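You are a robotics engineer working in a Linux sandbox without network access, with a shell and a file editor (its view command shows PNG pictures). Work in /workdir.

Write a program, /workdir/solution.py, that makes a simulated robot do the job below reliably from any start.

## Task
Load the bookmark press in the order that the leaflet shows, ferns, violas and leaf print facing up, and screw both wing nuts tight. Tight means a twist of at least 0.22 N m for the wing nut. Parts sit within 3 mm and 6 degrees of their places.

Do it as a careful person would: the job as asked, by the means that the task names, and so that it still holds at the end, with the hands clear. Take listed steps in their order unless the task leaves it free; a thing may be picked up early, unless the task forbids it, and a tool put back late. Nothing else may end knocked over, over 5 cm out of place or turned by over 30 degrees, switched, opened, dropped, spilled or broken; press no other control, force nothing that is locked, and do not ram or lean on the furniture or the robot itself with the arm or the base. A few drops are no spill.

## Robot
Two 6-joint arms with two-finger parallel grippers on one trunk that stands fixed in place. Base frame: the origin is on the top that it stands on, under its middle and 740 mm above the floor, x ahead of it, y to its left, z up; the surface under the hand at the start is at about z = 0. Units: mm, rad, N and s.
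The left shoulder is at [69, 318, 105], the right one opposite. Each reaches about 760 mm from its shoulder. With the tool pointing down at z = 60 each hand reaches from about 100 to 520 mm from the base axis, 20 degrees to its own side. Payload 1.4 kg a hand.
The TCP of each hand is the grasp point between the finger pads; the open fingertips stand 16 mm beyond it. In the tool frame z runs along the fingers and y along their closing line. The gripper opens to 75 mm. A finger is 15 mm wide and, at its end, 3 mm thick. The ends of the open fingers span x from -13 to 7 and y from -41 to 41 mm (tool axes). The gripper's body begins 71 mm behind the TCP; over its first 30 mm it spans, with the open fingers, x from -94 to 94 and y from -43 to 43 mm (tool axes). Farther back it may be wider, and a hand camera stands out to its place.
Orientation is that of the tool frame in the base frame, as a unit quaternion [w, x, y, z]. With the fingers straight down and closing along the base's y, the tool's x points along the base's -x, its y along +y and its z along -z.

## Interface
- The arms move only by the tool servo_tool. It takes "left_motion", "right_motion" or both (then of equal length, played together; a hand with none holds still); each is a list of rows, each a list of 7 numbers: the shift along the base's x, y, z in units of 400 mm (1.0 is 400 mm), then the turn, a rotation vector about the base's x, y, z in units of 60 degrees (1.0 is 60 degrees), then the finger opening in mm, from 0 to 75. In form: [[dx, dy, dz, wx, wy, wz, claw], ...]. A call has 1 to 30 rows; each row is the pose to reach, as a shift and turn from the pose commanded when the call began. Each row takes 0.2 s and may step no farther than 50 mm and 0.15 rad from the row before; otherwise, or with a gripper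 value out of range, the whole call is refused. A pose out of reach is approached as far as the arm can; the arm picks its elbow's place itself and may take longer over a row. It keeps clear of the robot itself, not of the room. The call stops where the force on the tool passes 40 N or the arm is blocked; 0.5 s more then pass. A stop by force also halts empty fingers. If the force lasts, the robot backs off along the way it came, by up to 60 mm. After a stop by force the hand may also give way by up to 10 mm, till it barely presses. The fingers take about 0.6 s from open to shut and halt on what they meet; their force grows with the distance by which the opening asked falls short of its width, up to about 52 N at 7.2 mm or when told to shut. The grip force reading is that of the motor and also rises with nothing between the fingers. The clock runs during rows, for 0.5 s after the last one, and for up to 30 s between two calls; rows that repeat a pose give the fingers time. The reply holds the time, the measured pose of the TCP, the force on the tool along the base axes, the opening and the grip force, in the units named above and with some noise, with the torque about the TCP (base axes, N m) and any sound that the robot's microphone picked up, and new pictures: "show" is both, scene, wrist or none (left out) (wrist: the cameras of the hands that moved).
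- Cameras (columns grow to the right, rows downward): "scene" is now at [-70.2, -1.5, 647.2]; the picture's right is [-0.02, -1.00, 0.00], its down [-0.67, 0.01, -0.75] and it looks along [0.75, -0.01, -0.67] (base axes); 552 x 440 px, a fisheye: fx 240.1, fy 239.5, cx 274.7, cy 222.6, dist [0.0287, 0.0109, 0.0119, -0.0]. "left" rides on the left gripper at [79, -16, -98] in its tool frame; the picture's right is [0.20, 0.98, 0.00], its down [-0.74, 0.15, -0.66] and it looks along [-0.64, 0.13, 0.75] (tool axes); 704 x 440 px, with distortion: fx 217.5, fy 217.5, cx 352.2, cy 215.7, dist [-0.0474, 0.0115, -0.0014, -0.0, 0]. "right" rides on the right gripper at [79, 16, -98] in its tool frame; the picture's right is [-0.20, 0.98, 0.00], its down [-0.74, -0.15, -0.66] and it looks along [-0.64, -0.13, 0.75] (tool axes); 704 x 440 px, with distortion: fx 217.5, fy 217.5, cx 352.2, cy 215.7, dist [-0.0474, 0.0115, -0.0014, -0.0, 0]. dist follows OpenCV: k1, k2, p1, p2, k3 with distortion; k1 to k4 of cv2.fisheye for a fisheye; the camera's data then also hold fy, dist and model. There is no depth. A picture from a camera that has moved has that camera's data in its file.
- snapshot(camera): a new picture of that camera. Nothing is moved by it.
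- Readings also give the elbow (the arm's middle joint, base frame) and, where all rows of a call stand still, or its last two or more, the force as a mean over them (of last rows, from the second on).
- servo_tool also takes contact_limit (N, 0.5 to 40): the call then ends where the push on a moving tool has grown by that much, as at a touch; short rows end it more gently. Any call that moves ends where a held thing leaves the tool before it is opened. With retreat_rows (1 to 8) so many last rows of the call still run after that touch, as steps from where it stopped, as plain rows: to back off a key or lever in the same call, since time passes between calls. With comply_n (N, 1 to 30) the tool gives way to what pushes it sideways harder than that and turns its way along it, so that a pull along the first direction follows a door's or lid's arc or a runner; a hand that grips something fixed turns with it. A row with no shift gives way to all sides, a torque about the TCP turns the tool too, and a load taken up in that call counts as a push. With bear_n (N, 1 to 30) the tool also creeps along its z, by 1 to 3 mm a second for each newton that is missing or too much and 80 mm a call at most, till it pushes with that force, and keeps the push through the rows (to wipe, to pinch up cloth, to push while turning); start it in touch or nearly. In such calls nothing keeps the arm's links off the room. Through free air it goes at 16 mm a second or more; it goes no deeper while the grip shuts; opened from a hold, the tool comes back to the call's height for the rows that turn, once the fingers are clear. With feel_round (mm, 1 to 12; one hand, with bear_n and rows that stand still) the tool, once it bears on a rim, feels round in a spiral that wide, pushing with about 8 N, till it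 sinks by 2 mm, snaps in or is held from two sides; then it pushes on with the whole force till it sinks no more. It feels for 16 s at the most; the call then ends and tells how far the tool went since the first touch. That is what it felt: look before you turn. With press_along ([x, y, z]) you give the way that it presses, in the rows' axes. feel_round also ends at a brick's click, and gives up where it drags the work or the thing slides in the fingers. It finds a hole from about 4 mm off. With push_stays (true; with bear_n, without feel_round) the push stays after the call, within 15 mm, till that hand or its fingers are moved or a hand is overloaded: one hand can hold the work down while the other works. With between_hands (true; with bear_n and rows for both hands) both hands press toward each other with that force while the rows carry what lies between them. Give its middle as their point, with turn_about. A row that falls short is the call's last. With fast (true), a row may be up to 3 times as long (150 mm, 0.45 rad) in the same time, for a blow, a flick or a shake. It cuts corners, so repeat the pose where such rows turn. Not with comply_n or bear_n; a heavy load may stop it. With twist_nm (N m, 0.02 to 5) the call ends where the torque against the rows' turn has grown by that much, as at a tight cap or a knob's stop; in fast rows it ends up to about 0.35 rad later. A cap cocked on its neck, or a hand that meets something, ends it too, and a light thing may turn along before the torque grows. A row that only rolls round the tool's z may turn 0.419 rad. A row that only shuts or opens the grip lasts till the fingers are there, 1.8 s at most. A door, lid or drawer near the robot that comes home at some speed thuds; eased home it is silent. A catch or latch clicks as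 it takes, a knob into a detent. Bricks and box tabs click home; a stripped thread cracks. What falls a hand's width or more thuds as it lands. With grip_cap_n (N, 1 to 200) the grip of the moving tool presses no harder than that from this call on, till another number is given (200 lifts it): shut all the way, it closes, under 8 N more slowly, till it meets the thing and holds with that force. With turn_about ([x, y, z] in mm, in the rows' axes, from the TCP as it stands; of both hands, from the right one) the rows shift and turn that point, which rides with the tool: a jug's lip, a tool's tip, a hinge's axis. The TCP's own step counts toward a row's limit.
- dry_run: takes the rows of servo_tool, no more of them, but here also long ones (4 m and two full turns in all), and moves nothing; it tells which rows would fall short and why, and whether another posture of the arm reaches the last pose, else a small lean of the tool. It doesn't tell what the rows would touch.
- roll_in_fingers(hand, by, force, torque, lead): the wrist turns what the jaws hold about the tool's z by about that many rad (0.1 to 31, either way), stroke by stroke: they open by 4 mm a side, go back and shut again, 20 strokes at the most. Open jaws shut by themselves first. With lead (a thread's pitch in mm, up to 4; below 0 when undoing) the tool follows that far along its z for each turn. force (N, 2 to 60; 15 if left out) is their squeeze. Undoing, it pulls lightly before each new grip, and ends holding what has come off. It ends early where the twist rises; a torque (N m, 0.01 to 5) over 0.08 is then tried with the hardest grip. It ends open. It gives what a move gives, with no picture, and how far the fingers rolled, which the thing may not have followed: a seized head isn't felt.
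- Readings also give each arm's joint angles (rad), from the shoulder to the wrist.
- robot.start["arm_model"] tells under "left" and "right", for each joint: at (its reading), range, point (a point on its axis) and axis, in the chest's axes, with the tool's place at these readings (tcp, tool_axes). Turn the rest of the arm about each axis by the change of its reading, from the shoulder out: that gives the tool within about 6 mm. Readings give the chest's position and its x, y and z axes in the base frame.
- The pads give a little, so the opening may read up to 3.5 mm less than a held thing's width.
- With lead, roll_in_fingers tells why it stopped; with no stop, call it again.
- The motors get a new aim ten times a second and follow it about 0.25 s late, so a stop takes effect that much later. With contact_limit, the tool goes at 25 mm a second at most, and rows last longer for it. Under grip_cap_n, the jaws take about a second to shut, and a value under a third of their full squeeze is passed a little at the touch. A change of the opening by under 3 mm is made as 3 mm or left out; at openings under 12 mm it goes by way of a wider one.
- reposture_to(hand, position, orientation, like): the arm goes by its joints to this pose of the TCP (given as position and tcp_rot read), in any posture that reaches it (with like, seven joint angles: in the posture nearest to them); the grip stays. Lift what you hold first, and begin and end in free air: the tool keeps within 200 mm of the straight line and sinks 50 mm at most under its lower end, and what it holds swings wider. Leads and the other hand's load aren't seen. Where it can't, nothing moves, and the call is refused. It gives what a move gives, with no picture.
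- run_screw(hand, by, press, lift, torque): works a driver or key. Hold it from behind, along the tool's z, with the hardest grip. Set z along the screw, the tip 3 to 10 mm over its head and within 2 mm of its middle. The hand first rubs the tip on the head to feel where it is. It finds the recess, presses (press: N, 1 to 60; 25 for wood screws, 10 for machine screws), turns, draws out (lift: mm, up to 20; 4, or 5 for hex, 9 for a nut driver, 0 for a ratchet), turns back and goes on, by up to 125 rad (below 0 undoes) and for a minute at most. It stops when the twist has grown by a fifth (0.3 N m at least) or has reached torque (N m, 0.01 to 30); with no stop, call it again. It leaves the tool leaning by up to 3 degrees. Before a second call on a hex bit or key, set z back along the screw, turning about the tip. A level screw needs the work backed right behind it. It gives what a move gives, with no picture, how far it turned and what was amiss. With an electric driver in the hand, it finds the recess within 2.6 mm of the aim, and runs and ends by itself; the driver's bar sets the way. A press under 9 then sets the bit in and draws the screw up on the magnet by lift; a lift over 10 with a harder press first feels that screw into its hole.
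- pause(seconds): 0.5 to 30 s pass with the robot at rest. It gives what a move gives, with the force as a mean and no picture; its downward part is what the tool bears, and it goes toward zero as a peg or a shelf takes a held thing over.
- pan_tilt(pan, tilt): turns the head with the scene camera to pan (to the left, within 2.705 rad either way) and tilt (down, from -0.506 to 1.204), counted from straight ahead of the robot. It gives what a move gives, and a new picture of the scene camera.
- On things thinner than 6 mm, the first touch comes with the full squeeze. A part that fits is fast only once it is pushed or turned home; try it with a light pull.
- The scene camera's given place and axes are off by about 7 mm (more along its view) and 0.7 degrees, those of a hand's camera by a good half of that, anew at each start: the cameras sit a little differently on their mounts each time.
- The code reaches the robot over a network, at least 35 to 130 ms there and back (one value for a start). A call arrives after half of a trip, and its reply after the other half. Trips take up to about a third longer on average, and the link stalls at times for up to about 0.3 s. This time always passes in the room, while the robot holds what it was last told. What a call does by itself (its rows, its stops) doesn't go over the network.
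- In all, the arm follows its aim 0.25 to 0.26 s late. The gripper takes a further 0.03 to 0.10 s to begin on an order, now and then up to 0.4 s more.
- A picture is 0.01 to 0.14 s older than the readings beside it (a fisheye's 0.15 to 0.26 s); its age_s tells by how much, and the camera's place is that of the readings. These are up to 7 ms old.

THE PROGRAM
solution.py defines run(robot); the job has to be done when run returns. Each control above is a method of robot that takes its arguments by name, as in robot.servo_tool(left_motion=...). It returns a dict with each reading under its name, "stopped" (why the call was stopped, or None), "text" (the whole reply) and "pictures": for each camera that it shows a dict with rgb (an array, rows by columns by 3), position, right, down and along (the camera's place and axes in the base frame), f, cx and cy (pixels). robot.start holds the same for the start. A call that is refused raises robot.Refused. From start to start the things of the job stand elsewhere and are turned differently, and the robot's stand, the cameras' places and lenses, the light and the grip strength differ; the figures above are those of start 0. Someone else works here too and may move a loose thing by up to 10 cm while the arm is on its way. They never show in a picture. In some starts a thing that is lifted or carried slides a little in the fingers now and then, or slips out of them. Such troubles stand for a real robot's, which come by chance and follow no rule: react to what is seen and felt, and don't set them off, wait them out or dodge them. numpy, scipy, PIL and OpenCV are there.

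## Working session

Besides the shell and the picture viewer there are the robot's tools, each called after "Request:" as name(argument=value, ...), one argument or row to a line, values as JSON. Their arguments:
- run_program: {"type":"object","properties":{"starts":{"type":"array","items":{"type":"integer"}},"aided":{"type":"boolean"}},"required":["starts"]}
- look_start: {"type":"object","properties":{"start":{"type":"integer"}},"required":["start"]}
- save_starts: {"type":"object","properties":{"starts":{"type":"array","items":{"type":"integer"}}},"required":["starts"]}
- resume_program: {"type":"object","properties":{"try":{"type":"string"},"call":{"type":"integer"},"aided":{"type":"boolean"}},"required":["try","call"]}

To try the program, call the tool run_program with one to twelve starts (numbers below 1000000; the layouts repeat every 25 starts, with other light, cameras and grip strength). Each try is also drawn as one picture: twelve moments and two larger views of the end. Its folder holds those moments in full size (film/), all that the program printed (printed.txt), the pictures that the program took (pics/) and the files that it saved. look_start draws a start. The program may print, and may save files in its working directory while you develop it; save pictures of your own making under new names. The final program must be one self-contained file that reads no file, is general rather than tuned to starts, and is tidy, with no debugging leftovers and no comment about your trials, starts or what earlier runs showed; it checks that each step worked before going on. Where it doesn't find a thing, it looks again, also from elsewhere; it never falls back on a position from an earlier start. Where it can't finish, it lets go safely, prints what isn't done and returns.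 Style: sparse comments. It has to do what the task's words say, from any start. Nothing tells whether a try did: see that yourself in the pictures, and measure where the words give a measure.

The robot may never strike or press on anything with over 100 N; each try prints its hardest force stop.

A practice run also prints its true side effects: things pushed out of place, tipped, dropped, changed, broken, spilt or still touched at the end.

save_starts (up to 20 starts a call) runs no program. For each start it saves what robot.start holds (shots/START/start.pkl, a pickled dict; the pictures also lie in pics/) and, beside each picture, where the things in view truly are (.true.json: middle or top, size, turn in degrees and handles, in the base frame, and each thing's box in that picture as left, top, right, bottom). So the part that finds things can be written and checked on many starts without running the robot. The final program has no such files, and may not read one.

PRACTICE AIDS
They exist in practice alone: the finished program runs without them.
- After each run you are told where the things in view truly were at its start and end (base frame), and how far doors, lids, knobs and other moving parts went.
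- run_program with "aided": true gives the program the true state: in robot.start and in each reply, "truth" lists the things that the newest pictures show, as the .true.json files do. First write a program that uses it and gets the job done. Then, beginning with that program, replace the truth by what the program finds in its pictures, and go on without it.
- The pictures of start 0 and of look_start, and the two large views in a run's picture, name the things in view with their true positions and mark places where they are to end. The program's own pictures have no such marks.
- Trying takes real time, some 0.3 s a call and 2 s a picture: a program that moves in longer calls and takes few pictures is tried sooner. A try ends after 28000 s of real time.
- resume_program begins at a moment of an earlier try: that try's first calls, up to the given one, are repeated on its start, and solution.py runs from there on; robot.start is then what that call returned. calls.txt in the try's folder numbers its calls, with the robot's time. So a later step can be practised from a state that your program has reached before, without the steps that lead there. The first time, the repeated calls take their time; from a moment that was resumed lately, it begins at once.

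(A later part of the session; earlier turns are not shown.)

```bash
cd /workdir && cat src/d_search.py
```

```text
# ---------------------------------------------------------------- finding things anywhere in a picture

CELL = 3.
TABLE = np.stack(np.meshgrid(np.arange(-60, 790, CELL), np.arange(-840, 840, CELL), indexing='ij'), -1)

# Mean and spread of what looks() measures on each kind of face.
LOOKS = {
    'fern': ((.4, -.22, .05, -.5, -.2, -.33, -1.7, -.8), (.35, .05, .1, .13, .05, .09, .5, .6)),
    'viola': ((.5, -.08, .36, -.28, .13, .2, -1., -.8), (.35, .06, .09, .1, .04, .06, .55, .6)),
    'spacer': ((0, .1, -.1, 0, 0, -.01, -2.9, -.8), (.35, .05, .06, .08, .02, .03, .5, .5)),
    'top': ((.17, .04, -.08, -.3, .05, -.05, -.3, -.9), (.35, .05, .06, .09, .03, .03, .35, .55)),
    'base': ((-.5, .16, -.03, .13, .02, -.03, -2.7, .4), (.35, .05, .07, .1, .03, .03, .45, .35)),
    'board': ((-.4, .03, -.01, -.03, -.01, .02, -1.1, 0), (.35, .04, .06, .12, .03, .04, .6, .12))}


def on_plane(places, z):
    return np.concatenate([places, np.full(places.shape[:-1] + (1,), z)], -1)


def tones(rgb):
    """Brightness, redness and blueness on a log scale."""
    red, green, blue = np.moveaxis(np.log(rgb + 4), -1, 0)
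    return np.stack([(red + green + blue) / 3, red - green, blue - green], -1)


def patch(view, T, points):
    """The tones at these points of the frame T, NaN where they are hidden."""
    where = view.project(T, points)
    return np.where(sample(view.open, where)[..., None] > .99, tones(sample(view.rgb, where)), np.nan)


def shown_mean(values):
    values = values.reshape(-1, 3)
    shown = values[np.isfinite(values[:, 0])]
    return shown.mean(0) if len(shown) > .3 * len(values) else np.full(3, np.nan)


def table_tone(view):
    if view.table is None:
        places = on_plane(TABLE[25:220:4, ::4].reshape(-1, 2), 0)
        values = patch(view, np.eye(4), places[view.covers(places, .8)])
        view.table = np.nanmedian(values, 0) if np.isfinite(values).any() else np.zeros(3)
    return view.table


def looks(view, face):
    """Colour of a long face, and how its print, its spots and its holes stand out."""
    def tone(xs, ys):
        return patch(view, face, on_plane(grid(xs, ys).T, 0)).reshape(len(xs), len(ys), 3)

    along = np.arange(-56, 57, 4)
    margin, middle = shown_mean(tone(along, (-20, -18.5, 18.5, 20))), tone(along, (-8, -4, 0, 4, 8))
    holes = shown_mean(tone((-83.5, -80.5, 80.5, 83.5), (-1.5, 1.5))) - shown_mean(tone((-82, 82), (-14, -11, 11, 14)))
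    spots = shown_mean(abs(middle[4:] - 2 * middle[2:-2] + middle[:-4]))
    return np.r_[margin - table_tone(view), shown_mean(middle) - margin, np.log(spots[0] + .03), holes[0]]


def oddness(view, face):
    """For each kind, how unlike it the face looks; None where too little of it shows."""
    values = looks(view, face)
    if np.isfinite(values[:6]).all():
        return {kind: np.nanmean(np.log1p(((values - mean) / spread) ** 2)) for kind, (mean, spread) in LOOKS.items()}


def resembles(view, face, kind):
    odd = oddness(view, face)
    return odd is None or odd[kind] < min(odd.values()) + .3


def moved(image, offset):
    return np.roll(image, tuple(-np.round(offset / CELL).astype(int)), (0, 1))


def smear(image, way, reach):
    steps = np.linspace(-reach, reach, int(reach / 4) + 1)
    return sum(moved(image, way * step) for step in steps) / len(steps)


def rectangles(view, z, count=30):
    """Level frames at this height where edges form a plate's outline, the clearest first."""
    where = view.project(np.eye(4), on_plane(TABLE, z))
    fine = norm(np.gradient(where, axis=0))[..., None] > 2.2
    field = edge_field(np.where(fine, sample(blur(view.raw, 1.3), where), sample(view.raw, where)), .8, .02)
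    shown = cv2.erode(view.covers(on_plane(TABLE, z)).astype(np.float32), np.ones((5, 5)))
    best, yaws = np.zeros(shown.shape), np.zeros(shown.shape)
    for yaw in np.arange(0, 180, 3.6) * DEG:
        along, across = rot(yaw * Z)[:2, :2].T
        edge = blur(field[..., :2] @ np.float32([np.cos(2 * yaw), -np.sin(2 * yaw)]), .7)
        long = smear(.15 * (1 - shown) + edge * shown, along, 93).clip(0) ** .5
        short = smear(.15 * (1 - shown) - edge * shown, across, 18).clip(0) ** .5
        ends = sum(np.maximum(moved(short, along * side * 95), moved(short, along * side * 101)) for side in (1, -1))
        for half, weight in ((19, .85), (25, 1), (30, .85)):
            merit = moved(long, across * half) * moved(long, -across * half) * ends * weight
            yaws[merit > best], best = yaw, np.maximum(best, merit)
    best *= shown
    peaks = np.argwhere((best >= cv2.dilate(best, np.ones((7, 7)))) & (best > .1))
    return [level(*TABLE[i, j], z, yaws[i, j]) for i, j in peaks[np.argsort(-best[tuple(peaks.T)])[:count]]]


def long_things(view, sought):
    """Merit, sought thing and pose for everything in the view that looks like one of these long things."""
    found, eye = [], view.camera[:3, 3]
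    for frame in rectangles(view, np.mean([thing.face()[2, 3] for thing in sought])):
        rough = oddness(view, frame)
        for thing in sought:
            if rough is None or rough[thing.print] > min(rough.values()) + .6:
                continue
            place = eye + (frame[:3, 3] - eye) * (thing.face()[2, 3] - eye[2]) / (frame[2, 3] - eye[2])
            fit = locate(view, thing.model, level(*place[:2], thing.pose[2, 3], yaw_of(frame)), thing.spread)
            odd = oddness(view, fit.pose @ shift(z=thing.top))
            if odd and odd[thing.print] < min(odd.values()) + .05:
                found.append((fit.score * min(1, fit.share + .15) - .25 * odd[thing.print], thing, fit.pose))
    return found


def find_leaflet(view):
    """The fit of the bright leaning sheet, which faces the robot's side of the table."""
    rows = leaflet_edges(0 * Z)[1::3]
    places = on_plane(grid(np.arange(300, 720, 10.), np.arange(-560, 561, 10.)).T, 0)
    light, found = tones(view.rgb) @ np.float32([1, 0, 1]), []
    for yaw in np.arange(-165, -14, 3.) * DEG:
        poses = pose(places) @ turn(Z, yaw) @ LEAFLET_LEAN
        inner, outer = (view.project(poses, rows[:, :3] + side * 9 * rows[:, 6:9]) for side in (-1, 1))
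        middle = (inner + outer) / 2
        merit = agreement(sample(view.field(1.3), middle), unit(outer - inner), 0)
        merit += .4 * np.tanh(4 * (sample(light, inner) - sample(light, outer)))
        merit = np.where(sample(view.open, middle) > .99, merit, .15).mean(1)
        found.append((merit.max(), poses[merit.argmax()]))
    fits = [locate(view, leaflet_edges, T, [12, 5, 8, .7 * DEG, 2 * DEG, DEG])
            for _, T in sorted(found, key=lambda item: -item[0])[:4]]
    return max(fits, key=lambda fit: fit.score * min(fit.share, .6))


def metal(view, kind):
    """Per pixel, how much the colour is that of brass (nuts) or steel (washers) rather than of wood."""
    if kind not in view.fields:
        tone = tones(view.rgb) - table_tone(view)
        if kind == 'nut':
            view.fields[kind] = np.clip((-tone[..., 2] - .2) / .3, 0, 1) * (tone[..., 1] > -.12)
        else:
            view.fields[kind] = (tone[..., 2] - tone[..., 1]) / .4
    return view.fields[kind].astype(np.float32)


def evidence(views, kind, poses, points):
    """The metal's colour at these points of each pose, averaged over the views that show them."""
    total, count = 0, .3
    for view in views:
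        where = view.project(poses, points)
        weight = (sample(view.open, where) > .99) * view.covers(poses[:, :3, 3], hidden=True)[:, None]
        total, count = total + weight * sample(metal(view, kind), where), count + weight
    return total / count


def brass_spots(views, places):
    """How much each place looks like a blob of brass of a nut's size."""
    core = np.vstack([ring(0 * Z, 5, 4), ring(0 * Z, 10, 8)])[:, :3]
    values = evidence(views, 'nut', pose(places), np.vstack([core, ring(0 * Z, 30, 10)[:, :3]]))
    return values[:, :len(core)].mean(1) - values[:, len(core):].mean(1)


def nut_pose(views, place, random):
    """Merit and pose of the nut near this place whose body is covered best by brass in all views."""
    count = 3000
    lying = random.random(count) < .75
    poses = (pose(place + random.normal(size=(count, 3)) * [4, 4, 2]) @ turn(Z, random.uniform(0, 2 * np.pi, count))
             @ turn(X, lying * np.pi / 2) @ shift(z=-9))
    for scale in (1, .7, .5, .35, .25, .15, 0):
        sunk = np.maximum(-apply(poses, NUT_BODY)[..., 2].min(1), 0)
        merit = evidence(views, 'nut', poses, NUT_BODY).mean(1) - .02 * sunk
        best = poses[np.argsort(-merit)[:int(8 + 60 * scale)]]
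        steps = random.normal(size=(700, 6)) * scale * np.r_[[2.] * 3, [.2] * 3]
        poses = np.concatenate([best, np.resize(best, (700, 4, 4)) @ shift(z=9) @ exp6(steps) @ shift(z=-9)])
    return merit.max(), best[0]


def washer_merit(views, poses):
    """How much greyer than its surroundings a washer's face is at each pose, on its worse half."""
    points = np.vstack([ring(0 * Z, radius, 10)[:, :3] for radius in (8.5, 16)])
    values = evidence(views, 'washer', poses, points)
    return np.sort(values[:, :10] - values[:, 10:], 1)[:, :6].mean(1)
```

```bash
cd /workdir && cat src/e_hand.py src/f_survey.py
```

```text
# ---------------------------------------------------------------- hands

def gripper_balls(gap):
    """Balls (x, y, z, radius) that cover the gripper and its camera."""
    balls = [(x, y, z, 16) for x in (-78, -44, -8) for y in (-34, 0, 34) for z in (-87,)]
    balls += [(-44, 0, z, 38) for z in (-115, -150)] + [(86, y, -106, 22) for y in (-18, 18)] + [(40, 0, -118, 18)]
    for z, back, thick in ((TIP - 1, -6, 2), (10, -9, 3), (4, -14, 4), (-4, -20, 5.5), (-13, -27, 7.3),
                           (-25, -36, 12), (-40, -48, 19), (-60, -66, 24)):
        r = thick / 2
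        for x, side in itertools.product(np.linspace(6.7 - r, back + r, 3), (1, -1)):
            balls.append((x, side * (gap / 2 + r), z, r))
    return np.array(balls, float)


class Hand:
    def __init__(self, robot, name):
        start, model = robot.start, robot.start['arm_model'][name]
        self.robot, self.name = robot, name
        self.foot = np.r_[model['point'][0][:2], 0] + start['chest position']
        self.mirrored = model['axis'][0][2] < 0
        self.errors = np.zeros(len(ERROR_SPREAD))
        self.q, self.slack, self.held, self.grasp, self.calibrated = None, 0., None, None, False
        self.read(start)
        self.aim, self.opening, self.home = self.q.copy(), 75., self.tool()[:3, 3]
        self.mount = inv(forward(self.q, self.foot)[0]) @ View(start['pictures'][name]).camera

    def read(self, reply):
        q = np.array(reply[self.name + '_joint angles'])[[0, 1, 3, 4, 5, 6]]
        if self.mirrored:
            q = q * [-1, 1, 1, 1, -1, -1] + [0, 0, 0, 0, np.pi, 0]
        q = inverse(pose(reply[self.name + '_position'], forward(q, self.foot)[0][:3, :3]), self.foot)
        if self.q is not None:
            self.slack = np.clip(self.slack - (q[0] - self.q[0]) / PLAY, -1, 1)
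        self.q, self.reply = q, reply
        self.gap = reply[self.name + '_finger_gap']
        self.force = np.array(reply.get(self.name + '_mean force', reply[self.name + '_ft_force']))
        self.torque = np.array(reply[self.name + '_wrist_torque'])

    def tool(self):
        return true_tool(self.q, self.slack, self.foot, self.errors)

    def aimed(self):
        return true_tool(self.aim, 0, self.foot, self.errors)

    def joints(self, T):
        return joints_for(T, self.foot, self.errors)

    def reaches(self, T, room=.03):
        return joint_room(self.joints(T)) > room

    def balls(self, q, gap, loaded=False):
        """Centres and radii of balls that cover what the hand holds, the gripper and, last, the arm's links."""
        local = gripper_balls(gap)
        if loaded and self.held:
            load = self.held.balls()
            local = np.vstack([np.c_[apply(self.grasp, load[:, :3]), load[:, 3]], local])
        links = forward(q, self.foot)[1]
        limbs = [links[..., i, :] + t * (links[..., i + 1, :] - links[..., i, :])
                 for i in (0, 1) for t in (.25, .5, .75, 1)] + [links[..., 3, :]]
        centres = apply(true_tool(q, 0, self.foot, self.errors), local[:, :3])
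        return np.concatenate([centres, np.stack(limbs, -2)], -2), np.r_[local[:, 3], [42.] * 8, 55.]

    def run(self, path, opening=None, rest=1, **options):
        """Plays joint targets as rows; returns whether they all ran."""
        self.opening = self.opening if opening is None else float(np.clip(opening, 0, 75))
        path = list(path) + [path[-1]] * rest
        while path:
            begin, poses = forward(self.aim, self.foot)[0], forward(np.array(path[:30]), self.foot)[0]
            turns = log6(pose(axes=poses[:, :3, :3] @ begin[:3, :3].T))[:, 3:]
            count = max(1, int(np.argmax(np.r_[norm(turns) > 3, True])))
            rows = np.c_[(poses[:, :3, 3] - begin[:3, 3]) / 400, turns / (60 * DEG), [self.opening] * len(poses)]
            try:
                reply = self.robot.servo_tool(**{self.name + '_motion': rows[:count].tolist()}, **options)
            except self.robot.Refused as refusal:
                raise Trouble(f'a move was refused: {refusal}')
            self.read(reply)
            if reply['stopped'] or 'out of reach' in reply['text']:
                self.aim = self.q.copy()
                return False
            self.aim, path = path[count - 1], path[count:]
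        return True

    def paced(self, path, step, swing=.13):
        """Resamples a dense joint path into rows that slow down toward the end."""
        poses = forward(path, self.foot)[0]
        moves = log6(inv(poses[:-1]) @ poses[1:])
        done = np.r_[0, np.cumsum(np.maximum(norm(moves[:, :3]) / step, norm(moves[:, 3:]) / swing) + 1e-9)]
        count = int(done[-1] * 1.05) + 2
        shares = np.minimum(np.arange(count, 0, -1) / 2.5, 1)
        marks = np.cumsum(shares) / shares.sum() * done[-1]
        return np.stack([np.interp(marks, done, column) for column in path.T], 1)

    def straight(self, *targets):
        stops = [self.aimed(), *targets]
        lines = [between(a, b, np.linspace(0, 1, 12)) for a, b in zip(stops, stops[1:])]
        return self.joints(np.concatenate(lines))

    def glide(self, *targets, step=20., **options):
        path = self.straight(*targets)
        if joint_room(path).min() < min(-.005, joint_room(self.aim) - .005):
            raise Trouble('a pose is out of reach')
        return self.run(self.paced(path, step), **options)

    def creep(self, target, heights, points=((0, 25, TIP), (0, -25, TIP)), tolerance=.6, early=0):
        """Sinks through these heights over the target, steering these points of the tool onto it.

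        The joints stick, and their error stays steady only while they keep moving one way.
        """
        points, steer, wanted = np.array(points, float), np.zeros(4), apply(target, points)
        middle = wanted.mean(0)
        arms = np.cross(Z, wanted - middle)
        self.glide(shift(z=heights[0] + 5) @ target, shift(z=heights[0]) @ target, step=8., rest=0)
        for done, height in enumerate(heights):
            off = wanted + height * Z - apply(self.tool(), points)
            miss = norm(off[:, :2]).max()
            if done == len(heights) - 1 or (done >= early > 0 and miss < tolerance):
                return miss
            step = np.r_[off.mean(0), (arms * off).sum() / ((arms ** 2).sum() + 1)]
            step[[0, 1, 3]] *= miss > tolerance / 2
            steer = np.clip(steer + step * (.7 if done < 2 else .45), (-5, -5, -3.5, -.03), (5, 5, 6, .03))
            aim = pose(middle + steer[:3] + heights[done + 1] * Z) @ turn(Z, steer[3]) @ pose(-middle) @ target
            self.run([self.joints(aim)], rest=0)

    def nudge(self, move, step=4., **options):
        """A short straight move from the present aim, which keeps what steering has gained."""
        return self.glide(pose(move) @ self.aimed(), step=step, **options)

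    def raised(self, T, height):
        """The pose above T, leaning outward and drawn in as far as the arm needs."""
        out = unit((T[:3, 3] - self.foot) * [1, 1, 0])
        choices = np.array([pose(T[:3, 3] + height * Z - 1.2 * lean * out, rot(np.cross(out, Z) * lean * DEG) @ T[:3, :3])
                            for lean in (0, 2, 4, 7, 10, 14)])
        return choices[np.argmax(self.reaches(choices))]

    def pressing(self, T, force):
        """Joint targets at which the soft joints hold the tool at T while it pushes straight down with this force."""
        q = self.joints(T)
        heights = forward(q[..., None, :] + 1e-4 * np.vstack([np.zeros(6), np.eye(6)]), self.foot)[0][..., 2, 3]
        return q - force * (heights[..., 1:] - heights[..., :1]) / 1e-4 / STIFFNESS

    def grip(self, opening, **options):
        return self.run([self.aim], opening, **options)

    def look(self):
        view = View(self.robot.snapshot(camera=self.name)['pictures'][self.name], self.tool() @ self.mount)
        view.hand, view.q, view.slack, view.gap = self, self.q, self.slack, self.gap
        self.place_view(view)
        self.mask_view(view)
        self.last_view = view
        return view

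    def place_view(self, view):
        view.tool = true_tool(view.q, view.slack, self.foot, self.errors)
        view.camera = view.tool @ self.mount @ exp6(self.errors[20:])

    def mask_view(self, view):
        view.open[3:-3, 3:-3] = 1
        for hull in gripper_hulls(view.gap):
            view.hide(view.tool, hull)

    def camera_slopes(self, views):
        """How each view's camera moves with the arm's errors."""
        q, slack = np.array([view.q for view in views]), np.array([view.slack for view in views])
        cameras = [true_tool(q, slack, self.foot, errors) @ self.mount @ exp6(errors[20:])
                   for errors in self.errors + np.vstack([0 * ERROR_SPREAD, np.diag(ERROR_SPREAD) / 100])]
        return np.moveaxis(log6(inv(cameras[0]) @ np.array(cameras[1:])), 0, -1) / (ERROR_SPREAD / 100)

    def find_fingers(self, views):
        """Measures where the camera sits relative to the fingers."""
        spread, found = [4, 4, 4, .15 * DEG, .15 * DEG, .15 * DEG], []
        for view in views:
            view.open[3:-3, 3:-3] = 1
            fit = locate(view, finger_edges(view.gap), view.tool, spread)
            found.append((fit.score, inv(fit.pose) @ view.camera))
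        good = [T[:3, 3] for score, T in found if score > .8 * max(f[0] for f in found)]
        self.mount = pose(np.median(good, 0), self.mount[:3, :3])
        for view in views:
            self.place_view(view)
            self.mask_view(view)


# ---------------------------------------------------------------- the map and the arms' errors

VIEW_NOISE = np.diag(np.r_[[.35] * 3, [.1 * DEG] * 3] ** 2)
SHAPE_NOISE = np.diag(np.r_[.15, .15, .4, .5 * DEG, .15 * DEG, .08 * DEG] ** 2)


def box_distance(points, low, high):
    beyond = np.maximum(np.subtract(low, points), points - high)
    return norm(np.maximum(beyond, 0)) + np.minimum(beyond.max(-1), 0)


class Thing:
    """A thing as long as it lies still; once it has moved, a new one takes over."""

    def __init__(self, kind, T, spread):
        self.kind, self.print = kind, kind if kind in LOOKS else None
        self.model, self.boxes = SHAPES[kind]
        self.top = {'base': BASE_TOP, 'board': BOARD_TOP}.get(kind, 0.)
        self.expect(T, spread)

    def expect(self, T, spread):
        self.pose, self.prior, self.spread, self.present = T, T, spread, True
        self.stiffness = np.linalg.inv(covariance(spread))
        return self

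    def at(self, T, spread):
        return copy.copy(self).expect(T, spread)

    def face(self):
        return self.pose @ shift(z=self.top)

    def middle(self):
        return apply(self.pose, self.corners().mean(0))

    def distance(self, points):
        return np.min([box_distance(apply(inv(self.pose), points), *box) for box in self.boxes], 0)

    def corners(self):
        return np.vstack([box_corners(*box) for box in self.boxes])

    def balls(self):
        """Balls (x, y, z, radius) that cover the thing."""
        balls = []
        for low, high in np.array(self.boxes, float):
            radius = (high - low).min() / 2
            lines = [np.linspace(a + radius, b - radius, int(np.ceil((b - a - 2 * radius) / 24)) + 1)
                     for a, b in zip(low, high)]
            balls += [(*centre, radius) for centre in itertools.product(*lines)]
        return np.array(balls)


class Survey:
    """Estimates the arms' errors and the things' poses together from all wrist pictures."""

    def __init__(self, hands):
        self.hands, self.things, self.views = hands, [], []
        self.solve()

    def columns(self, item):
        size = len(ERROR_SPREAD)
        if isinstance(item, Hand):
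            return np.arange(size) + size * self.hands.index(item)
        return np.arange(6) + size * len(self.hands) + 6 * self.things.index(item)

    def add(self, thing):
        self.things.append(thing)
        self.covariance = block_diag(self.covariance, np.linalg.inv(thing.stiffness))
        return thing

    def renew(self, thing, T, spread):
        thing.present = False
        return self.add(thing.at(T, spread))

    def doubt(self, view, thing):
        """Covariance of the thing's pose as it should appear in the view."""
        carry = adjoint(inv(thing.pose) @ view.camera)
        slope = np.c_[-carry @ view.hand.camera_slopes([view])[0], np.eye(6)]
        used = np.r_[self.columns(view.hand), self.columns(thing)]
        return slope @ self.covariance[np.ix_(used, used)] @ slope.T + carry @ VIEW_NOISE @ carry.T + SHAPE_NOISE

    def sight(self, view, thing, widen=2.):
        view.sightings.pop(thing, None)
        if view.outline(thing.model, thing.pose)[4] < .3 or norm(view.eye(thing.pose)) > 450:
            return None
        fit = locate(view, thing.model, thing.pose, self.doubt(view, thing) * widen ** 2)
        if thing.print and not resembles(view, fit.pose @ shift(z=thing.top), thing.print):
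            fit.score = 0.
        if fit.score > (.45 if thing.print else .36) and fit.share > .3:
            sizes, ways = np.linalg.eigh(np.linalg.solve(np.eye(6) + fit.information @ SHAPE_NOISE, fit.information))
            view.sightings[thing] = (inv(view.camera) @ fit.pose, (ways * np.sqrt(abs(sizes))).T)
        return fit

    def take(self, view):
        view.sightings, view.things = {}, [thing for thing in self.things if thing.present and thing.model]
        self.views.append(view)
        view.fits = {thing: self.sight(view, thing) for thing in view.things}
        self.solve()
        return view

    def review(self, views):
        for view in views:
            view.fits = {thing: self.sight(view, thing) for thing in view.things}
        self.solve()

    def solve(self, scales=(30, 10, 4, 4)):
        for scale in scales:
            normal = block_diag(*[np.diag(ERROR_SPREAD ** -2.)] * len(self.hands), *[t.stiffness for t in self.things])
            pull = -normal @ np.concatenate([hand.errors for hand in self.hands]
                                            + [log6(inv(t.prior) @ t.pose) for t in self.things])
            for hand in self.hands:
                views = [view for view in self.views if view.hand is hand and view.sightings]
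                for view, slope in zip(views, hand.camera_slopes(views) if views else ()):
                    used = np.concatenate([self.columns(item) for item in (hand, *view.sightings)])
                    rows, misses, trust = self.equations(view, slope, scale)
                    normal[np.ix_(used, used)] += rows.T @ trust @ rows
                    pull[used] -= rows.T @ trust @ misses
            self.covariance = np.linalg.inv(normal)
            step = self.covariance @ pull
            for hand in self.hands:
                hand.errors = hand.errors + step[self.columns(hand)]
            for thing in self.things:
                thing.pose = thing.pose @ exp6(step[self.columns(thing)])
            for view in self.views:
                view.hand.place_view(view)

    @staticmethod
    def equations(view, slope, scale):
        roots, carries, misses, view.astray = [], [], [], {}
        for thing, (local, root) in view.sightings.items():
            carry, miss = root @ adjoint(inv(local)), root @ log6(inv(view.camera @ local) @ thing.pose)
            view.astray[thing] = np.sqrt(miss @ np.linalg.solve(np.eye(6) + carry @ VIEW_NOISE @ carry.T, miss))
            weight = 1 / np.hypot(1, view.astray[thing] / scale)
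            roots.append(weight * root), carries.append(weight * carry), misses.append(weight * miss)
        carries = np.vstack(carries)
        trust = np.linalg.inv(np.eye(len(carries)) + carries @ VIEW_NOISE @ carries.T)
        return np.c_[-carries @ slope, block_diag(*roots)], np.concatenate(misses), trust
```

```bash
cd /workdir && cat src/g_room.py src/h_watch.py
```

```text
# ---------------------------------------------------------------- keeping clear of things

LIMBS, CRUISE = 9, 32.
PARKED = ((190, 150, 0), (240, 200, .35), (300, 140, .1))


class Room(Survey):
    def __init__(self, hands):
        super().__init__(hands)
        self.random = np.random.default_rng(0)

    def all(self, *kinds):
        return [thing for thing in self.things if thing.present and (thing.kind in kinds or not kinds)]

    def other(self, hand):
        return self.hands[1 - self.hands.index(hand)]

    def work_area(self):
        """Half planes around the job's things and the arms' start; tall things may stand anywhere outside."""
        angles = np.arange(24) * np.pi / 12
        ways = np.c_[np.cos(angles), np.sin(angles), 0 * angles]
        reach = [np.array([hand.foot + 60 * X, hand.home + 40 * X, hand.foot - 80 * X]) @ ways.T + 72
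                 for hand in self.hands]
        reach += [apply(t.pose, t.corners()) @ ways.T + 140 for t in self.things if t.kind != 'leaflet']
        return ways, np.vstack(reach).max(0)

    def clearance(self, hand, q, gap, skip=(), loaded=False, floor=0.):
        """Least distance of arm, gripper and load from the table, the things on it and the robot's fixed parts."""
        if not np.size(q):
            return np.zeros(np.shape(q)[:-1])
        centres, radii = hand.balls(np.reshape(q, (-1, 6)), gap, loaded)
        ways, reach = self.work_area()
        room = np.minimum(centres[..., 2] - floor, (reach - centres @ ways.T).min(-1) + 15)
        room = np.minimum(room, box_distance(centres, (-90, -35, 0), (35, 35, 800)))
        room = np.minimum(room, box_distance(centres, (-60, -60, 0), (60, 60, 60)))
        own = box_distance(centres - hand.foot, (-55, -55, -105), (55, 55, 60))
        own = np.minimum(own, norm(centres[:, :, None] - centres[:, None, -LIMBS:3 - LIMBS]).min(-1) - 40)
        room[:, :-LIMBS] = np.minimum(room, own)[:, :-LIMBS]
        room -= radii
        for thing in self.all():
            if thing not in skip:
                near = centres[..., 2] - radii < apply(thing.pose, thing.corners())[:, 2].max() + 25
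                sizes = np.broadcast_to(radii, near.shape)[near]
                room[near] = np.minimum(room[near], thing.distance(centres[near]) - sizes)
        return room.min(1).reshape(np.shape(q)[:-1])

    def apart(self, hand, q, other_q):
        """Least distance between the two arms."""
        other = self.other(hand)
        centres, radii = hand.balls(np.reshape(q, (-1, 6)), 75, True)
        others, sizes = other.balls(other_q, 75, True)
        others, sizes = np.vstack([others, other.foot, other.foot * [1, 1, .3]]), np.r_[sizes, 65, 65]
        gaps = cdist(centres.reshape(-1, 3), others) - sizes
        return (gaps.min(1).reshape(centres.shape[:2]) - radii).min(1).reshape(np.shape(q)[:-1])

    def free(self, hand, q):
        gap = hand.gap if hand.held else max(hand.gap, hand.opening)
        room = np.minimum(self.clearance(hand, q, gap, loaded=True, floor=CRUISE),
                          self.apart(hand, q, self.other(hand).q) - 15)
        return room if hand.calibrated else room - 15

    def route(self, hand, goal, margin=16.):
        """Joint-space stops of a short way to the goal that keeps clear of everything."""
        begin = hand.aim
        tight = np.minimum(self.free(hand, np.array([begin, goal])) - 2, margin)
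        ends = forward(np.array([begin, goal]), hand.foot)[0]

        def lengths(nodes):
            points = apply(forward(nodes, hand.foot)[0], [(0, 0, 0), (100, 0, -100)])
            return cdist(*[points.reshape(len(nodes), -1)] * 2) + 60 * cdist(nodes, nodes) + 60

        def passable(a, b):
            path = np.linspace(a, b, int(lengths(np.array([a, b]))[0, 1] / 22) + 3)
            away = norm(forward(path, hand.foot)[0][:, None, :3, 3] - ends[:, :3, 3])
            return (self.free(hand, path) > np.minimum(margin, (tight + away / 4).min(1))).all()

        nodes, checked = np.array([begin, goal]), {}
        for spread in (0, 25, 50, 90):
            if spread:
                stops = self.waypoints(hand, begin, goal, spread)
                nodes = np.vstack([nodes, stops[self.free(hand, stops) > margin + 3][:30]])
            costs = lengths(nodes)
            for _ in range(150):
                for (i, j), good in checked.items():
                    costs[i, j] *= good
                previous, stops = dijkstra(costs, indices=0, return_predecessors=True)[1], [1]
                while previous[stops[0]] >= 0:
                    stops.insert(0, previous[stops[0]])
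                if stops[0]:
                    break
                for leg in zip(stops, stops[1:]):
                    if leg not in checked:
                        checked[leg] = passable(*nodes[list(leg)])
                    if not checked[leg]:
                        break
                else:
                    return nodes[stops[1:]]
        raise Trouble(f'the {hand.name} arm has no clear way')

    def waypoints(self, hand, begin, goal, spread, count=200):
        shares = self.random.uniform(-.25, 1.25, (count, 1)).clip(0, 1)
        q = begin + shares * (goal - begin)
        places = forward(q, hand.foot)[0][:, :3, 3] + self.random.normal(size=(count, 3)) * [spread, spread, 0]
        places[:, 2] += self.random.uniform(0, 60 + spread, count)
        q[:, 3] -= (q[:, 1:4].sum(1) - np.pi + .2) * self.random.random(count) ** 2
        q[:, 3:] += self.random.normal(size=(count, 3)) * [.002, .002, .005] * spread
        q = inverse(pose(places, forward(q, hand.foot)[0][:, :3, :3]), hand.foot)
        return q[joint_room(q) > .03]

    def drive(self, hand, goal, margin=16.):
        for stop in self.route(hand, goal, margin):
            if not hand.run(hand.paced(np.linspace(hand.aim, stop, 30), 22 if hand.held else 32)):
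                raise Trouble(f'the {hand.name} arm was stopped on its way')

    def parking(self, hand):
        heading, (out, up, tilt) = np.arange(-90, 91, 15)[:, None] * DEG, np.transpose(PARKED)
        spots = hand.joints(level(*hand.foot[:2], 0, heading) @ shift(out, 0, up) @ downward(0, -tilt)).reshape(-1, 6)
        spots = spots[joint_room(spots) > .03]
        return spots[self.free(hand, spots) > 14]

    def make_way(self, hand, stops):
        """Parks the other arm clear of the hand's way through these joint-space stops."""
        other, stops = self.other(hand), [hand.aim, *stops]
        path = np.concatenate([np.linspace(a, b, 8) for a, b in zip(stops, stops[1:])])
        if self.apart(hand, path, other.q).min() < 50:
            spots = self.parking(other)
            merits = [min(self.apart(hand, path, spot).min(), 110) - 15 * norm(spot - other.q) for spot in spots]
            if merits:
                self.drive(other, spots[np.argmax(merits)])

    def travel(self, hand, target, then=()):
        stops = hand.joints(np.array([target, *then]))
        if joint_room(stops[0]) < 0:
            raise Trouble('a pose is out of reach')
        self.make_way(hand, stops)
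        self.drive(hand, stops[0])


# ---------------------------------------------------------------- looking

def spread_of(aside, up, roll, pitch, yaw):
    return np.r_[aside, aside, up, np.array([roll, pitch, yaw]) * DEG]


def standing(aside, yaw):
    return spread_of(aside, .3, .2, .2, yaw)


def posture(q):
    return np.stack([q[..., 0], q[..., 1:4].sum(-1), q[..., 4], q[..., 5]], -1)


class Watch(Room):
    def look(self, hand):
        view = hand.look()
        view.hide_balls(*self.shade(self.other(hand), self.other(hand).q))
        if hand.held:
            view.held = self.follow_grasp(hand, view)
            for box in hand.held.boxes:
                view.hide(view.tool @ hand.grasp, box_corners(*box))
        return self.take(view)

    @staticmethod
    def follow_grasp(hand, view):
        """Measures how the held thing lies in the fingers; it may have slid or pivoted between the pads."""
        carry = adjoint(inv(hand.grasp))
        fits = [locate(view, hand.held.model, view.tool @ hand.grasp, carry @ covariance(spread) @ carry.T)
                for spread in ([1.5, 1, 1.5, 3 * DEG, 3 * DEG, 2 * DEG], [6, 1, 5, 4 * DEG, 10 * DEG, 3 * DEG])]
        fit = fits[int(fits[1].score > fits[0].score + .06)]
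        if fit.score > (.45 if hand.held.print else .36):
            hand.grasp = inv(view.tool) @ fit.pose
        return fit

    @staticmethod
    def shade(hand, q):
        """Balls that cover all that the arm may hide."""
        centres, radii = hand.balls(q, 75, True)
        return np.vstack([centres, hand.foot, hand.foot * [1, 1, .3]]), np.r_[radii + 8, 55, 65]

    @staticmethod
    def in_sight(hand, tools, points, reach=330):
        """Which of the points the camera would see from each tool pose, with the fingers as in the last picture."""
        local = apply(inv(tools @ hand.mount), points)
        shown = sample(hand.last_view.open, hand.last_view.pixels(local)) > .99
        return shown & (local[..., 2] > 40) & (norm(local) < reach)

    def vantages(self, hand, centre, above=0., wide=1., count=500):
        """Random clear poses from which the camera looks toward the centre."""
        yaw, pitch, lean, ahead, aside, height = self.random.uniform(
            (-np.pi, -.4, -.4, -50 * wide, -70 * wide, 85), (np.pi, .4, .4, 50, 70 * wide, 135), (count, 6)).T
        tools = level(*centre[:2], above, yaw) @ shift(ahead, aside, height) @ downward(0, pitch, lean)
        q = hand.joints(tools)
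        good = np.flatnonzero(joint_room(q) > .06)[:80]
        good = good[self.clearance(hand, q[good], 75, loaded=True) > (22 if hand.calibrated else 36)]
        return tools[good], q[good]

    def tour(self, hand, things, count):
        """Looks at the things from postures as different as can be, to learn the arm's errors."""
        hand.look()
        views, marks = [], np.concatenate([apply(t.pose, [(x, 0, 0) for x in (-90, 0, 90)]) for t in things])
        tools, q = map(np.concatenate, zip(*[self.vantages(hand, t.middle(), 10.) for t in things]))
        shown, worth = self.in_sight(hand, tools, marks), np.ones(len(marks))
        novelty = np.full(len(q), 1.2)
        for _ in range(min(count, len(q))):
            k = np.argmax((shown @ worth) ** .5 * novelty - .1 * norm(q - hand.aim))
            novelty = np.minimum(novelty, norm((posture(q) - posture(q[k])) * [1.5, 2, 2, .6]))
            with suppress(Trouble):
                self.travel(hand, tools[k])
                worth[shown[k]] *= .6
                views.append(hand.look())
                views[-1].others = self.shade(self.other(hand), self.other(hand).q)
        if len(views) < 3:
            return
        hand.find_fingers(views)
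        for view in views:
            view.hide_balls(*view.others)
            self.take(view)
        self.review(views)
        self.review(views)
        hand.calibrated = sum(bool(view.sightings) for view in views) > 2

    def calibrate(self, hand):
        things = sorted(self.all(*LOOKS), key=lambda thing: norm(thing.middle() - hand.foot))
        things = things[:1] + [thing for thing in things[1:] if norm(thing.middle() - hand.foot) < 560]
        for _ in range(2):
            if not hand.calibrated:
                self.tour(hand, things, 8)
        if not hand.calibrated:
            raise Trouble(f'the {hand.name} camera does not find the parts')

    def view_of(self, place, above=0., hand=None, radius=25., unlike=()):
        """A close picture of the place, from another side than these views."""
        marks = place + radius * np.vstack([0 * Z, ring(0 * Z, 1, 8)[:, :3]])
        hands = [hand] if hand else sorted(self.hands, key=lambda h: norm(place - h.foot) + 200 * (not h.calibrated))
        for hand, wide in itertools.product(hands, (1, 3)):
            tools, q = self.vantages(hand, place, above, wide)
            if not len(q):
                continue
            self.calibrate(hand)
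            rays = (tools @ hand.mount)[:, :3, 3] - place
            merit = self.in_sight(hand, tools, marks, 480).mean(1) * 4 - norm(rays) / 100 - .15 * norm(q - hand.aim)
            for view in unlike:
                merit += 2 * np.minimum(norm(unit(rays) - unit(view.camera[:3, 3] - place)), .7)
            for k in np.argsort(-merit)[:3]:
                with suppress(Trouble):
                    self.travel(hand, tools[k])
                    return self.look(hand)
        raise Trouble('no arm can look there')
```

```bash
cd /workdir && cat src/i_find.py dev/old_plates.py
```

```text
# ---------------------------------------------------------------- finding the things

LONG_THINGS = {'base': 1, 'board': 1, 'fern': 1, 'viola': 1, 'spacer': 2, 'top': 1}
PLACES = on_plane(grid(np.arange(40, 720, 20.), np.arange(-760, 761, 20.)).T, 8.)


def unplaced(kind):
    if kind not in THICKNESS:
        return Thing(kind, np.eye(4), standing(10, 4))
    if kind == 'top':
        return Thing(kind, shift(z=22.), spread_of(10, 6, 12, 4, 4))
    return Thing(kind, shift(z=REST_TOP + THICKNESS[kind]), spread_of(10, 1.5, 1, .5, 4))


class Finder(Watch):
    def __init__(self, robot):
        super().__init__([Hand(robot, name) for name in ('left', 'right')])
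        self.robot, self.overviews = robot, []

    def overview(self, pan=0.):
        self.robot.pan_tilt(pan=pan, tilt=1.)
        view = View(self.robot.snapshot(camera='scene')['pictures']['scene'])
        for hand in self.hands:
            view.hide_balls(*self.shade(hand, hand.q))
        view.hide_balls([(0, 0, z) for z in range(0, 400, 30)], [36] * 14)
        self.overviews.append(view)
        return view

    def blank_out(self, view):
        for leaflet in self.all('leaflet'):
            view.hide(leaflet.pose, box_corners((-222, -152, 0), (222, 160, 0)))

    def uncover(self, hand):
        """Parks the arm where it hides least of what the overviews have hidden so far."""
        places = PLACES[norm(PLACES - hand.foot) < 600][::3]
        around = places[:, None] + ring(0 * Z, 70, 6)[:, :3]
        worth = .2 ** sum(view.covers(around).all(1) for view in self.overviews)
        eye = self.overviews[-1].camera[:3, 3]
        spots, rays, losses = self.parking(hand), unit(places - eye), []
        for spot in spots:
            centres, radii = self.shade(hand, spot)
            hidden = (norm(np.cross(rays[:, None], centres - eye)) < radii + 25).any(1)
            losses.append(worth @ hidden + norm(spot - hand.q))
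        for k in np.argsort(losses)[:3]:
            with suppress(Trouble):
                return self.drive(hand, spots[k])

    def overlaps(self, thing, others):
        points = apply(thing.pose, thing.balls()[:, :3]) * [1, 1, 0]
        return any((other.distance(points + other.middle() * Z) < 1).mean() > .25 for other in others)

    def explore(self):
        """Finds the leaflet and the long things with the head camera, moving the arms out of its way."""
        sought, found, leaflets = [unplaced(kind) for kind in LONG_THINGS], [], []
        for attempt in range(6):
            view = self.overview((0, 0, .3, -.3, .15, -.15)[attempt])
            if not any(fit.score > .6 and fit.share > .8 for fit in leaflets):
                leaflets.append(find_leaflet(view))
            self.things = []
            self.add(Thing('leaflet', max(leaflets, key=lambda fit: fit.score * fit.share ** .3).pose,
                           [15, 5, 12, DEG, 2 * DEG, DEG]))
            self.blank_out(view)
            found += long_things(view, sought)
            merits = []
            for merit, thing, T in sorted(found, key=lambda item: -item[0]):
                thing = thing.at(T, thing.spread * [1.2, 1.2, 1, 1, 1, .8])
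                if (merit > .2 and len(self.all(thing.kind)) < LONG_THINGS[thing.kind]
                        and not self.overlaps(thing, self.all(*LONG_THINGS))):
                    merits.append(merit)
                    self.add(thing)
            self.solve()
            if attempt and len(merits) == sum(LONG_THINGS.values()) and min(merits) > .42 - .04 * attempt:
                break
            for hand in self.hands:
                self.uncover(hand)

    def add_rests(self):
        """The rests are mostly hidden; they lie under the raised plates and toward the darker side of a lone one."""
        plates = [plate for plate in self.all('fern', 'viola', 'spacer') if plate.pose[2, 3] > 14]
        for plate in plates:
            T, sides = level(*plate.pose[:2, 3], 0, yaw_of(plate.pose)), [0]
            if sum(norm(other.middle() - plate.middle()) < 100 for other in plates) == 1:
                strip = on_plane(grid(np.arange(-64, 65, 8), np.arange(32, 105, 6)).T, 3.)
                sides.append(min((-1, 1), key=lambda side: self.brightness(apply(T, strip * [1, side, 1]))))
            for side in sides:
                self.add(Thing('rest', T @ shift(y=side * 76.), standing(2, 1)))

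    def brightness(self, points):
        points = points[np.min([thing.distance(points + 10 * Z) for thing in self.all(*LOOKS)], 0) > 12]
        values = np.concatenate([patch(view, np.eye(4), points[view.covers(points)])[:, 0] - table_tone(view)[0]
                                 for view in self.overviews + self.views])
        return np.median(values) if len(values) else 0.

    def vacant(self, places, kind):
        """Which places are not taken by a known thing of this kind, by the press's studs or by the leaflet."""
        room = [thing.distance(places) - 8 for thing in self.all(kind, 'leaflet')]
        room += [norm(places - apply(base.pose, (x, 0, 52))) - 25 for base in self.all('base') for x in (-STUD_X, STUD_X)]
        room += [norm((places - hand.foot)[:, :2]) - 60 for hand in self.hands]
        return np.min(room, 0) > 0

    def spot_nut(self, views, near, radius):
        places = near * [1, 1, 0] + on_plane(grid(*[np.arange(-radius, radius + 1, 5.)] * 2).T, 9.)
        places = places[self.vacant(places, 'nut')]
        for _ in range(3):
            merits = brass_spots(views, places) if len(places) else np.zeros(1)
            if merits.max() < .25:
                return None
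            place = places[np.argmax(merits)]
            close = [self.view_of(place)]
            close.append(self.view_of(place, unlike=close))
            nearby = place + grid(*[np.arange(-18, 19, 3.)] * 2, (0, 6, 12, 20)).T
            merit, T = nut_pose(close, nearby[np.argmax(brass_spots(close, nearby))], self.random)
            if merit > .55:
                nut = self.add(self.settled_nut(T))
                for view in close:
                    view.things.append(nut)
                self.review(close)
                return nut
            places = places[norm(places - place) > 30]

    @staticmethod
    def settled_nut(T):
        """The nut near this pose, taken to stand or lie on the table where it nearly does."""
        hub, axis = apply(T, HUB_HEIGHT / 2 * Z), T[:3, 2]
        if axis[2] > .9 and hub[2] < 8:
            return Thing('nut', level(*hub[:2], 0, yaw_of(T)), spread_of(2, .3, .5, .5, 8))
        if abs(axis[2]) < .3 and hub[2] < 11:
            flat = pose(on_plane(hub[:2], HUB_RADIUS + .1), rot(np.cross(axis, unit(axis * [1, 1, 0]))) @ T[:3, :3])
            doubt = np.diag(np.r_[2, 2, .5, np.array([8, 8, 8]) * DEG] ** 2)
            doubt[3:, 3:] -= np.outer(*[np.cross(Z, flat[:3, 2])] * 2) * (7.4 * DEG) ** 2
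            carry = adjoint(shift(z=HUB_HEIGHT / 2) @ pose(axes=flat[:3, :3].T))
            return Thing('nut', flat @ shift(z=-HUB_HEIGHT / 2), carry @ doubt @ carry.T)
        return Thing('nut', T, spread_of(2, 2, 8, 8, 8))

    def spot_washer(self, views, near, radius):
        steps = np.arange(-radius, radius + 1, 2.5)
        places = near * [1, 1, 0] + grid(steps, steps, (WASHER_THICK, 10, WASHER_TOP)).T
        places = places[self.vacant(places, 'washer')]
        for _ in range(3):
            merits = washer_merit(views, pose(places)) if len(places) else np.zeros(1)
            if merits.max() < .15:
                return None
            place = places[np.argmax(merits)]
            close = [self.view_of(place)]
            close.append(self.view_of(place, unlike=close))
            nearby = place * [1, 1, 0] + grid(*[np.arange(-16, 17, 2.)] * 2, np.arange(2, 27, 2.)).T
            centre = nearby[np.argmax(washer_merit(close, pose(nearby)))]
            washer = self.add(Thing('washer', pose(centre), spread_of(2, 2, 2, 2, .1)))
            for view in close:
                view.things.append(washer)
            self.review(close)
            if all(washer in view.sightings for view in close) and washer_merit(close, washer.pose[None])[0] > .12:
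                return washer
            washer.present, places = False, places[norm((places - place)[:, :2]) > 20]

    def spot_long(self, view, lost):
        self.blank_out(view)
        if lost.kind in THICKNESS:
            sought = [lost.at(shift(z=z), spread_of(8, 8, 10, 5, 4)) for z in (14., 40.)]
        else:
            sought = [lost.at(np.eye(4), standing(8, 4))]
        for merit, thing, T in sorted(sum((long_things(view, [one]) for one in sought), []), key=lambda item: -item[0]):
            thing = thing.at(T, thing.spread)
            twins = [other for other in self.all(*LOOKS) if other.print == thing.print]
            if merit > .25 and not self.overlaps(thing, twins):
                self.add(thing)
                with suppress(Trouble):
                    close = [self.view_of(thing.middle(), 30., radius=70.)]
                    close.append(self.view_of(thing.middle(), 30., radius=70., unlike=close))
                    self.review(close)
                    if all(thing in one.sightings for one in close):
                        return thing
                thing.present = False

    def spot(self, lost, views, near, radius):
        if lost.print:
            return self.spot_long(views[-1], lost)
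        return (self.spot_nut if lost.kind == 'nut' else self.spot_washer)(views, near, radius)

    def search(self, lost, near, views=()):
        """Finds a thing that is not where it was: in these views, then looking ever farther around the place."""
        lost.present, seen = False, []
        found = self.spot(lost, views, near, 300 if len(views) > 1 else 130) if views else None
        ways, reach = self.work_area()
        places = PLACES[((PLACES @ ways.T) < reach - 90).all(1)]
        for attempt in range(12):
            if found:
                return found
            with suppress(Trouble):
                if attempt % 4 == 2 and lost.kind != 'washer':
                    for hand in self.hands:
                        self.uncover(hand)
                    found = self.spot(lost, [self.overview()], near, 400)
                    continue
                fresh = np.min([norm(places - place) for place in seen] + [np.full(len(places), 150)], 0)
                seen.append(places[np.argmax(3 * fresh - norm(places - near))])
                found = self.spot(lost, [self.view_of(seen[-1], 50., radius=90.)], seen[-1], 160)
        if not found:
            raise Trouble(f'a {lost.kind} cannot be found')
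        return found

    def confirm(self, view, thing):
        """The thing as this close view shows it; it is searched for if it has gone."""
        near = view.fits.get(thing)
        if thing.print:
            spread = np.maximum(np.sqrt(np.diag(covariance(thing.spread))), spread_of(8, 0, 0, 0, 4))
            wide = locate(view, thing.model, thing.pose, spread)
            if (wide.score > max(.5, near.score + .07 if near else 0) and wide.share > .3
                    and resembles(view, wide.pose @ shift(z=thing.top), thing.print)):
                thing = self.renew(thing, wide.pose, spread)
                view.things = [other for other in view.things if other.present] + [thing]
                view.sightings = {}
                self.review([view])
            if thing in view.sightings and view.astray[thing] < 10:
                return thing
        elif thing.kind == 'nut':
            if evidence([view], 'nut', thing.pose[None], NUT_BODY).mean() > .45:
                return thing
        elif thing in view.sightings and washer_merit([view], thing.pose[None])[0] > .05:
            return thing
        view.sightings.pop(thing, None)
        return self.search(thing, thing.middle(), [view])


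# ---------------------------------------------------------------- the plates

APPROACH = (7, 5.3, 3.8, 2.7, 2, 1.6, 1.3, 1, .8, .6)


def along_x(values):
    return pose(np.multiply.outer(values, X))


def along_z(values):
    return pose(np.multiply.outer(values, Z))


class Plates(Watch):
    height = BASE_TOP

    @property
    def base(self):
        return self.all('base')[0]

    def on_press(self, grasp, flip, top):
        """The tool pose that holds a plate over the studs with its top at this height."""
        return self.base.pose @ turn(Z, flip) @ shift(z=top) @ inv(grasp)

    def plate_plans(self, plate):
        """Ways to take the plate that also put it on the press, the best first."""
        thick = THICKNESS[plate.kind]
        end, offset, pitch, lean, flip = grid((0, np.pi), (0, 14, 28, 72), np.arange(-24, 25, 6) * DEG,
                                              np.arange(-12, 13, 3) * DEG, (0, np.pi))
        depth = np.where(lean, 5.3, min(thick + 2.5, 8)) + 25 * abs(np.sin(lean))
        tools = (turn(Z, end) @ pose(np.c_[-offset, 0 * offset, -depth]) @ downward(0, pitch, lean) @ shift(z=-TIP))
        plans = []
        for hand in self.hands:
            stops = np.array([plate.pose @ tools, shift(z=14) @ plate.pose @ tools,
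                              self.on_press(inv(tools), flip, STUD_TOP + thick + 14),
                              self.on_press(inv(tools), flip, self.height + thick)])
            q = hand.joints(stops)
            room = joint_room(q).min(0)
            cost = (abs(pitch) / (12 * DEG) + abs(lean) / (3 * DEG) + abs(offset - 20) / (30 if thick < 5 else 15)
                    + 12 * np.maximum(.2 - room, 0) + norm(stops[2, :, :2, 3] - hand.foot[:2]) / 200)
            plans += [(cost[k], hand, tools[k], flip[k], q[:, k]) for k in np.flatnonzero(room > .03)]
        for cost, hand, tool, flip, q in sorted(plans, key=lambda plan: plan[0])[:500]:
            if (self.clearance(hand, q[0], 62, [plate]) > 2.5
                    and self.clearance(hand, q[1:], 62, [plate, self.base]).min() > 4):
                yield cost, hand, tool, flip

    def take_plate(self, plate):
        cost, hand, tool, flip = next(self.plate_plans(plate))
        hand.opening = 66.
        self.travel(hand, hand.raised(plate.pose @ tool, 45), [plate.pose @ tool])
        view = self.look(hand)
        say('hover', plate.kind, hand.name, view.fits[plate] and view.fits[plate].score, view.astray.get(plate))
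        target = plate.pose @ tool
        hand.opening = 63.
        a = hand.creep(target, (14, 9, 5, 2, 0))
        b = (hand.tool() - target)[2, 3]
        hand.grip(0, grip_cap_n=25 if plate.kind == 'top' else 10)
        say('grip', a, b, hand.gap, hand.reply[hand.name + '_grasp_force'])
        hand.held, hand.grasp, plate.present = plate, inv(hand.tool()) @ plate.pose, False
        hand.glide(shift(z=14) @ target, hand.raised(target, 45), step=12.)
        before = hand.grasp
        view = self.look(hand)
        say('held', view.held.score, log6(inv(before) @ hand.grasp) * D6, hand.gap)
        return hand, flip

    def view_press(self, hand, over):
        """Looks at the studs past the held thing, from close to where it is to go."""
        moves = pose(np.c_[tuple(grid((-30, 0, 30), (-70, -50, -35, 35, 50, 70), (12, 25)))])
        tools = self.base.pose @ moves @ inv(self.base.pose) @ over
        q = hand.joints(tools)
        marks = apply(self.base.pose, [(x, 0, z) for x in (-STUD_X, STUD_X) for z in (self.height + 3, STUD_TOP)]
                      + [(x, y, self.height) for x in (-100, -40, 40, 100) for y in (-25, 25)])
        merit = self.in_sight(hand, tools, marks) @ np.r_[[2] * 4, [1] * 8] - norm(moves[:, :3, 3]) / 30
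        merit -= 99 * ((joint_room(q) < .02) | (self.clearance(hand, q, hand.gap, loaded=True) < 8))
        self.travel(hand, tools[np.argmax(merit)], [over])
        return self.look(hand)

    def put_plate(self, hand, flip):
        plate, thick = hand.held, THICKNESS[hand.held.kind]
        before, was = hand.grasp, self.base.pose
        view = self.view_press(hand, self.on_press(hand.grasp, flip, STUD_TOP + thick + 3))
        say('press', view.fits[self.base].score, view.fits[self.base].share, view.astray.get(self.base), log6(inv(before) @ hand.grasp) * D6, log6(inv(was) @ self.base.pose) * D6)
        holes = apply(hand.grasp, [(-STUD_X, 0, -thick), (STUD_X, 0, -thick)])
        over = self.on_press(hand.grasp, flip, STUD_TOP + thick)
        a = hand.creep(over, APPROACH, holes, early=3)
        b = (hand.tool() - over)[2, 3]
        hand.nudge(-(b + 6) * Z, 2.)
        before = hand.grasp
        view = self.look(hand)
        at = apply(inv(self.base.pose) @ hand.tool() @ hand.grasp, [(-STUD_X, 0, -thick), (STUD_X, 0, -thick)])
        say('insert', a, b, at.ravel(), view.held.score, log6(inv(before) @ hand.grasp) * D6, hand.force)
        if at[:, 2].max() > STUD_TOP - 3:
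            raise Trouble('not on the studs')
        low = apply(inv(self.base.pose) @ hand.tool(), [(x, y, TIP) for x in (-6, 6) for y in (-25, 25)])[:, 2].min()
        hand.nudge((self.height + 2.5 - min(low, at[:, 2].min())) * Z, 6.)
        hand.grip(64)
        hand.held = None
        self.height += thick
        hand.glide(shift(z=20) @ hand.aimed(), hand.raised(hand.aimed(), 45))
        base = self.base
        base.present = False
        new = self.add(Thing('base', base.pose, [2, 2, .3, .2 * DEG, .2 * DEG, DEG]))
        new.model, new.boxes = press_edges(self.height), press_boxes(self.height)
        view = self.look(hand)
        say('after', view.fits[new].score, log6(inv(base.pose) @ new.pose) * D6)
```

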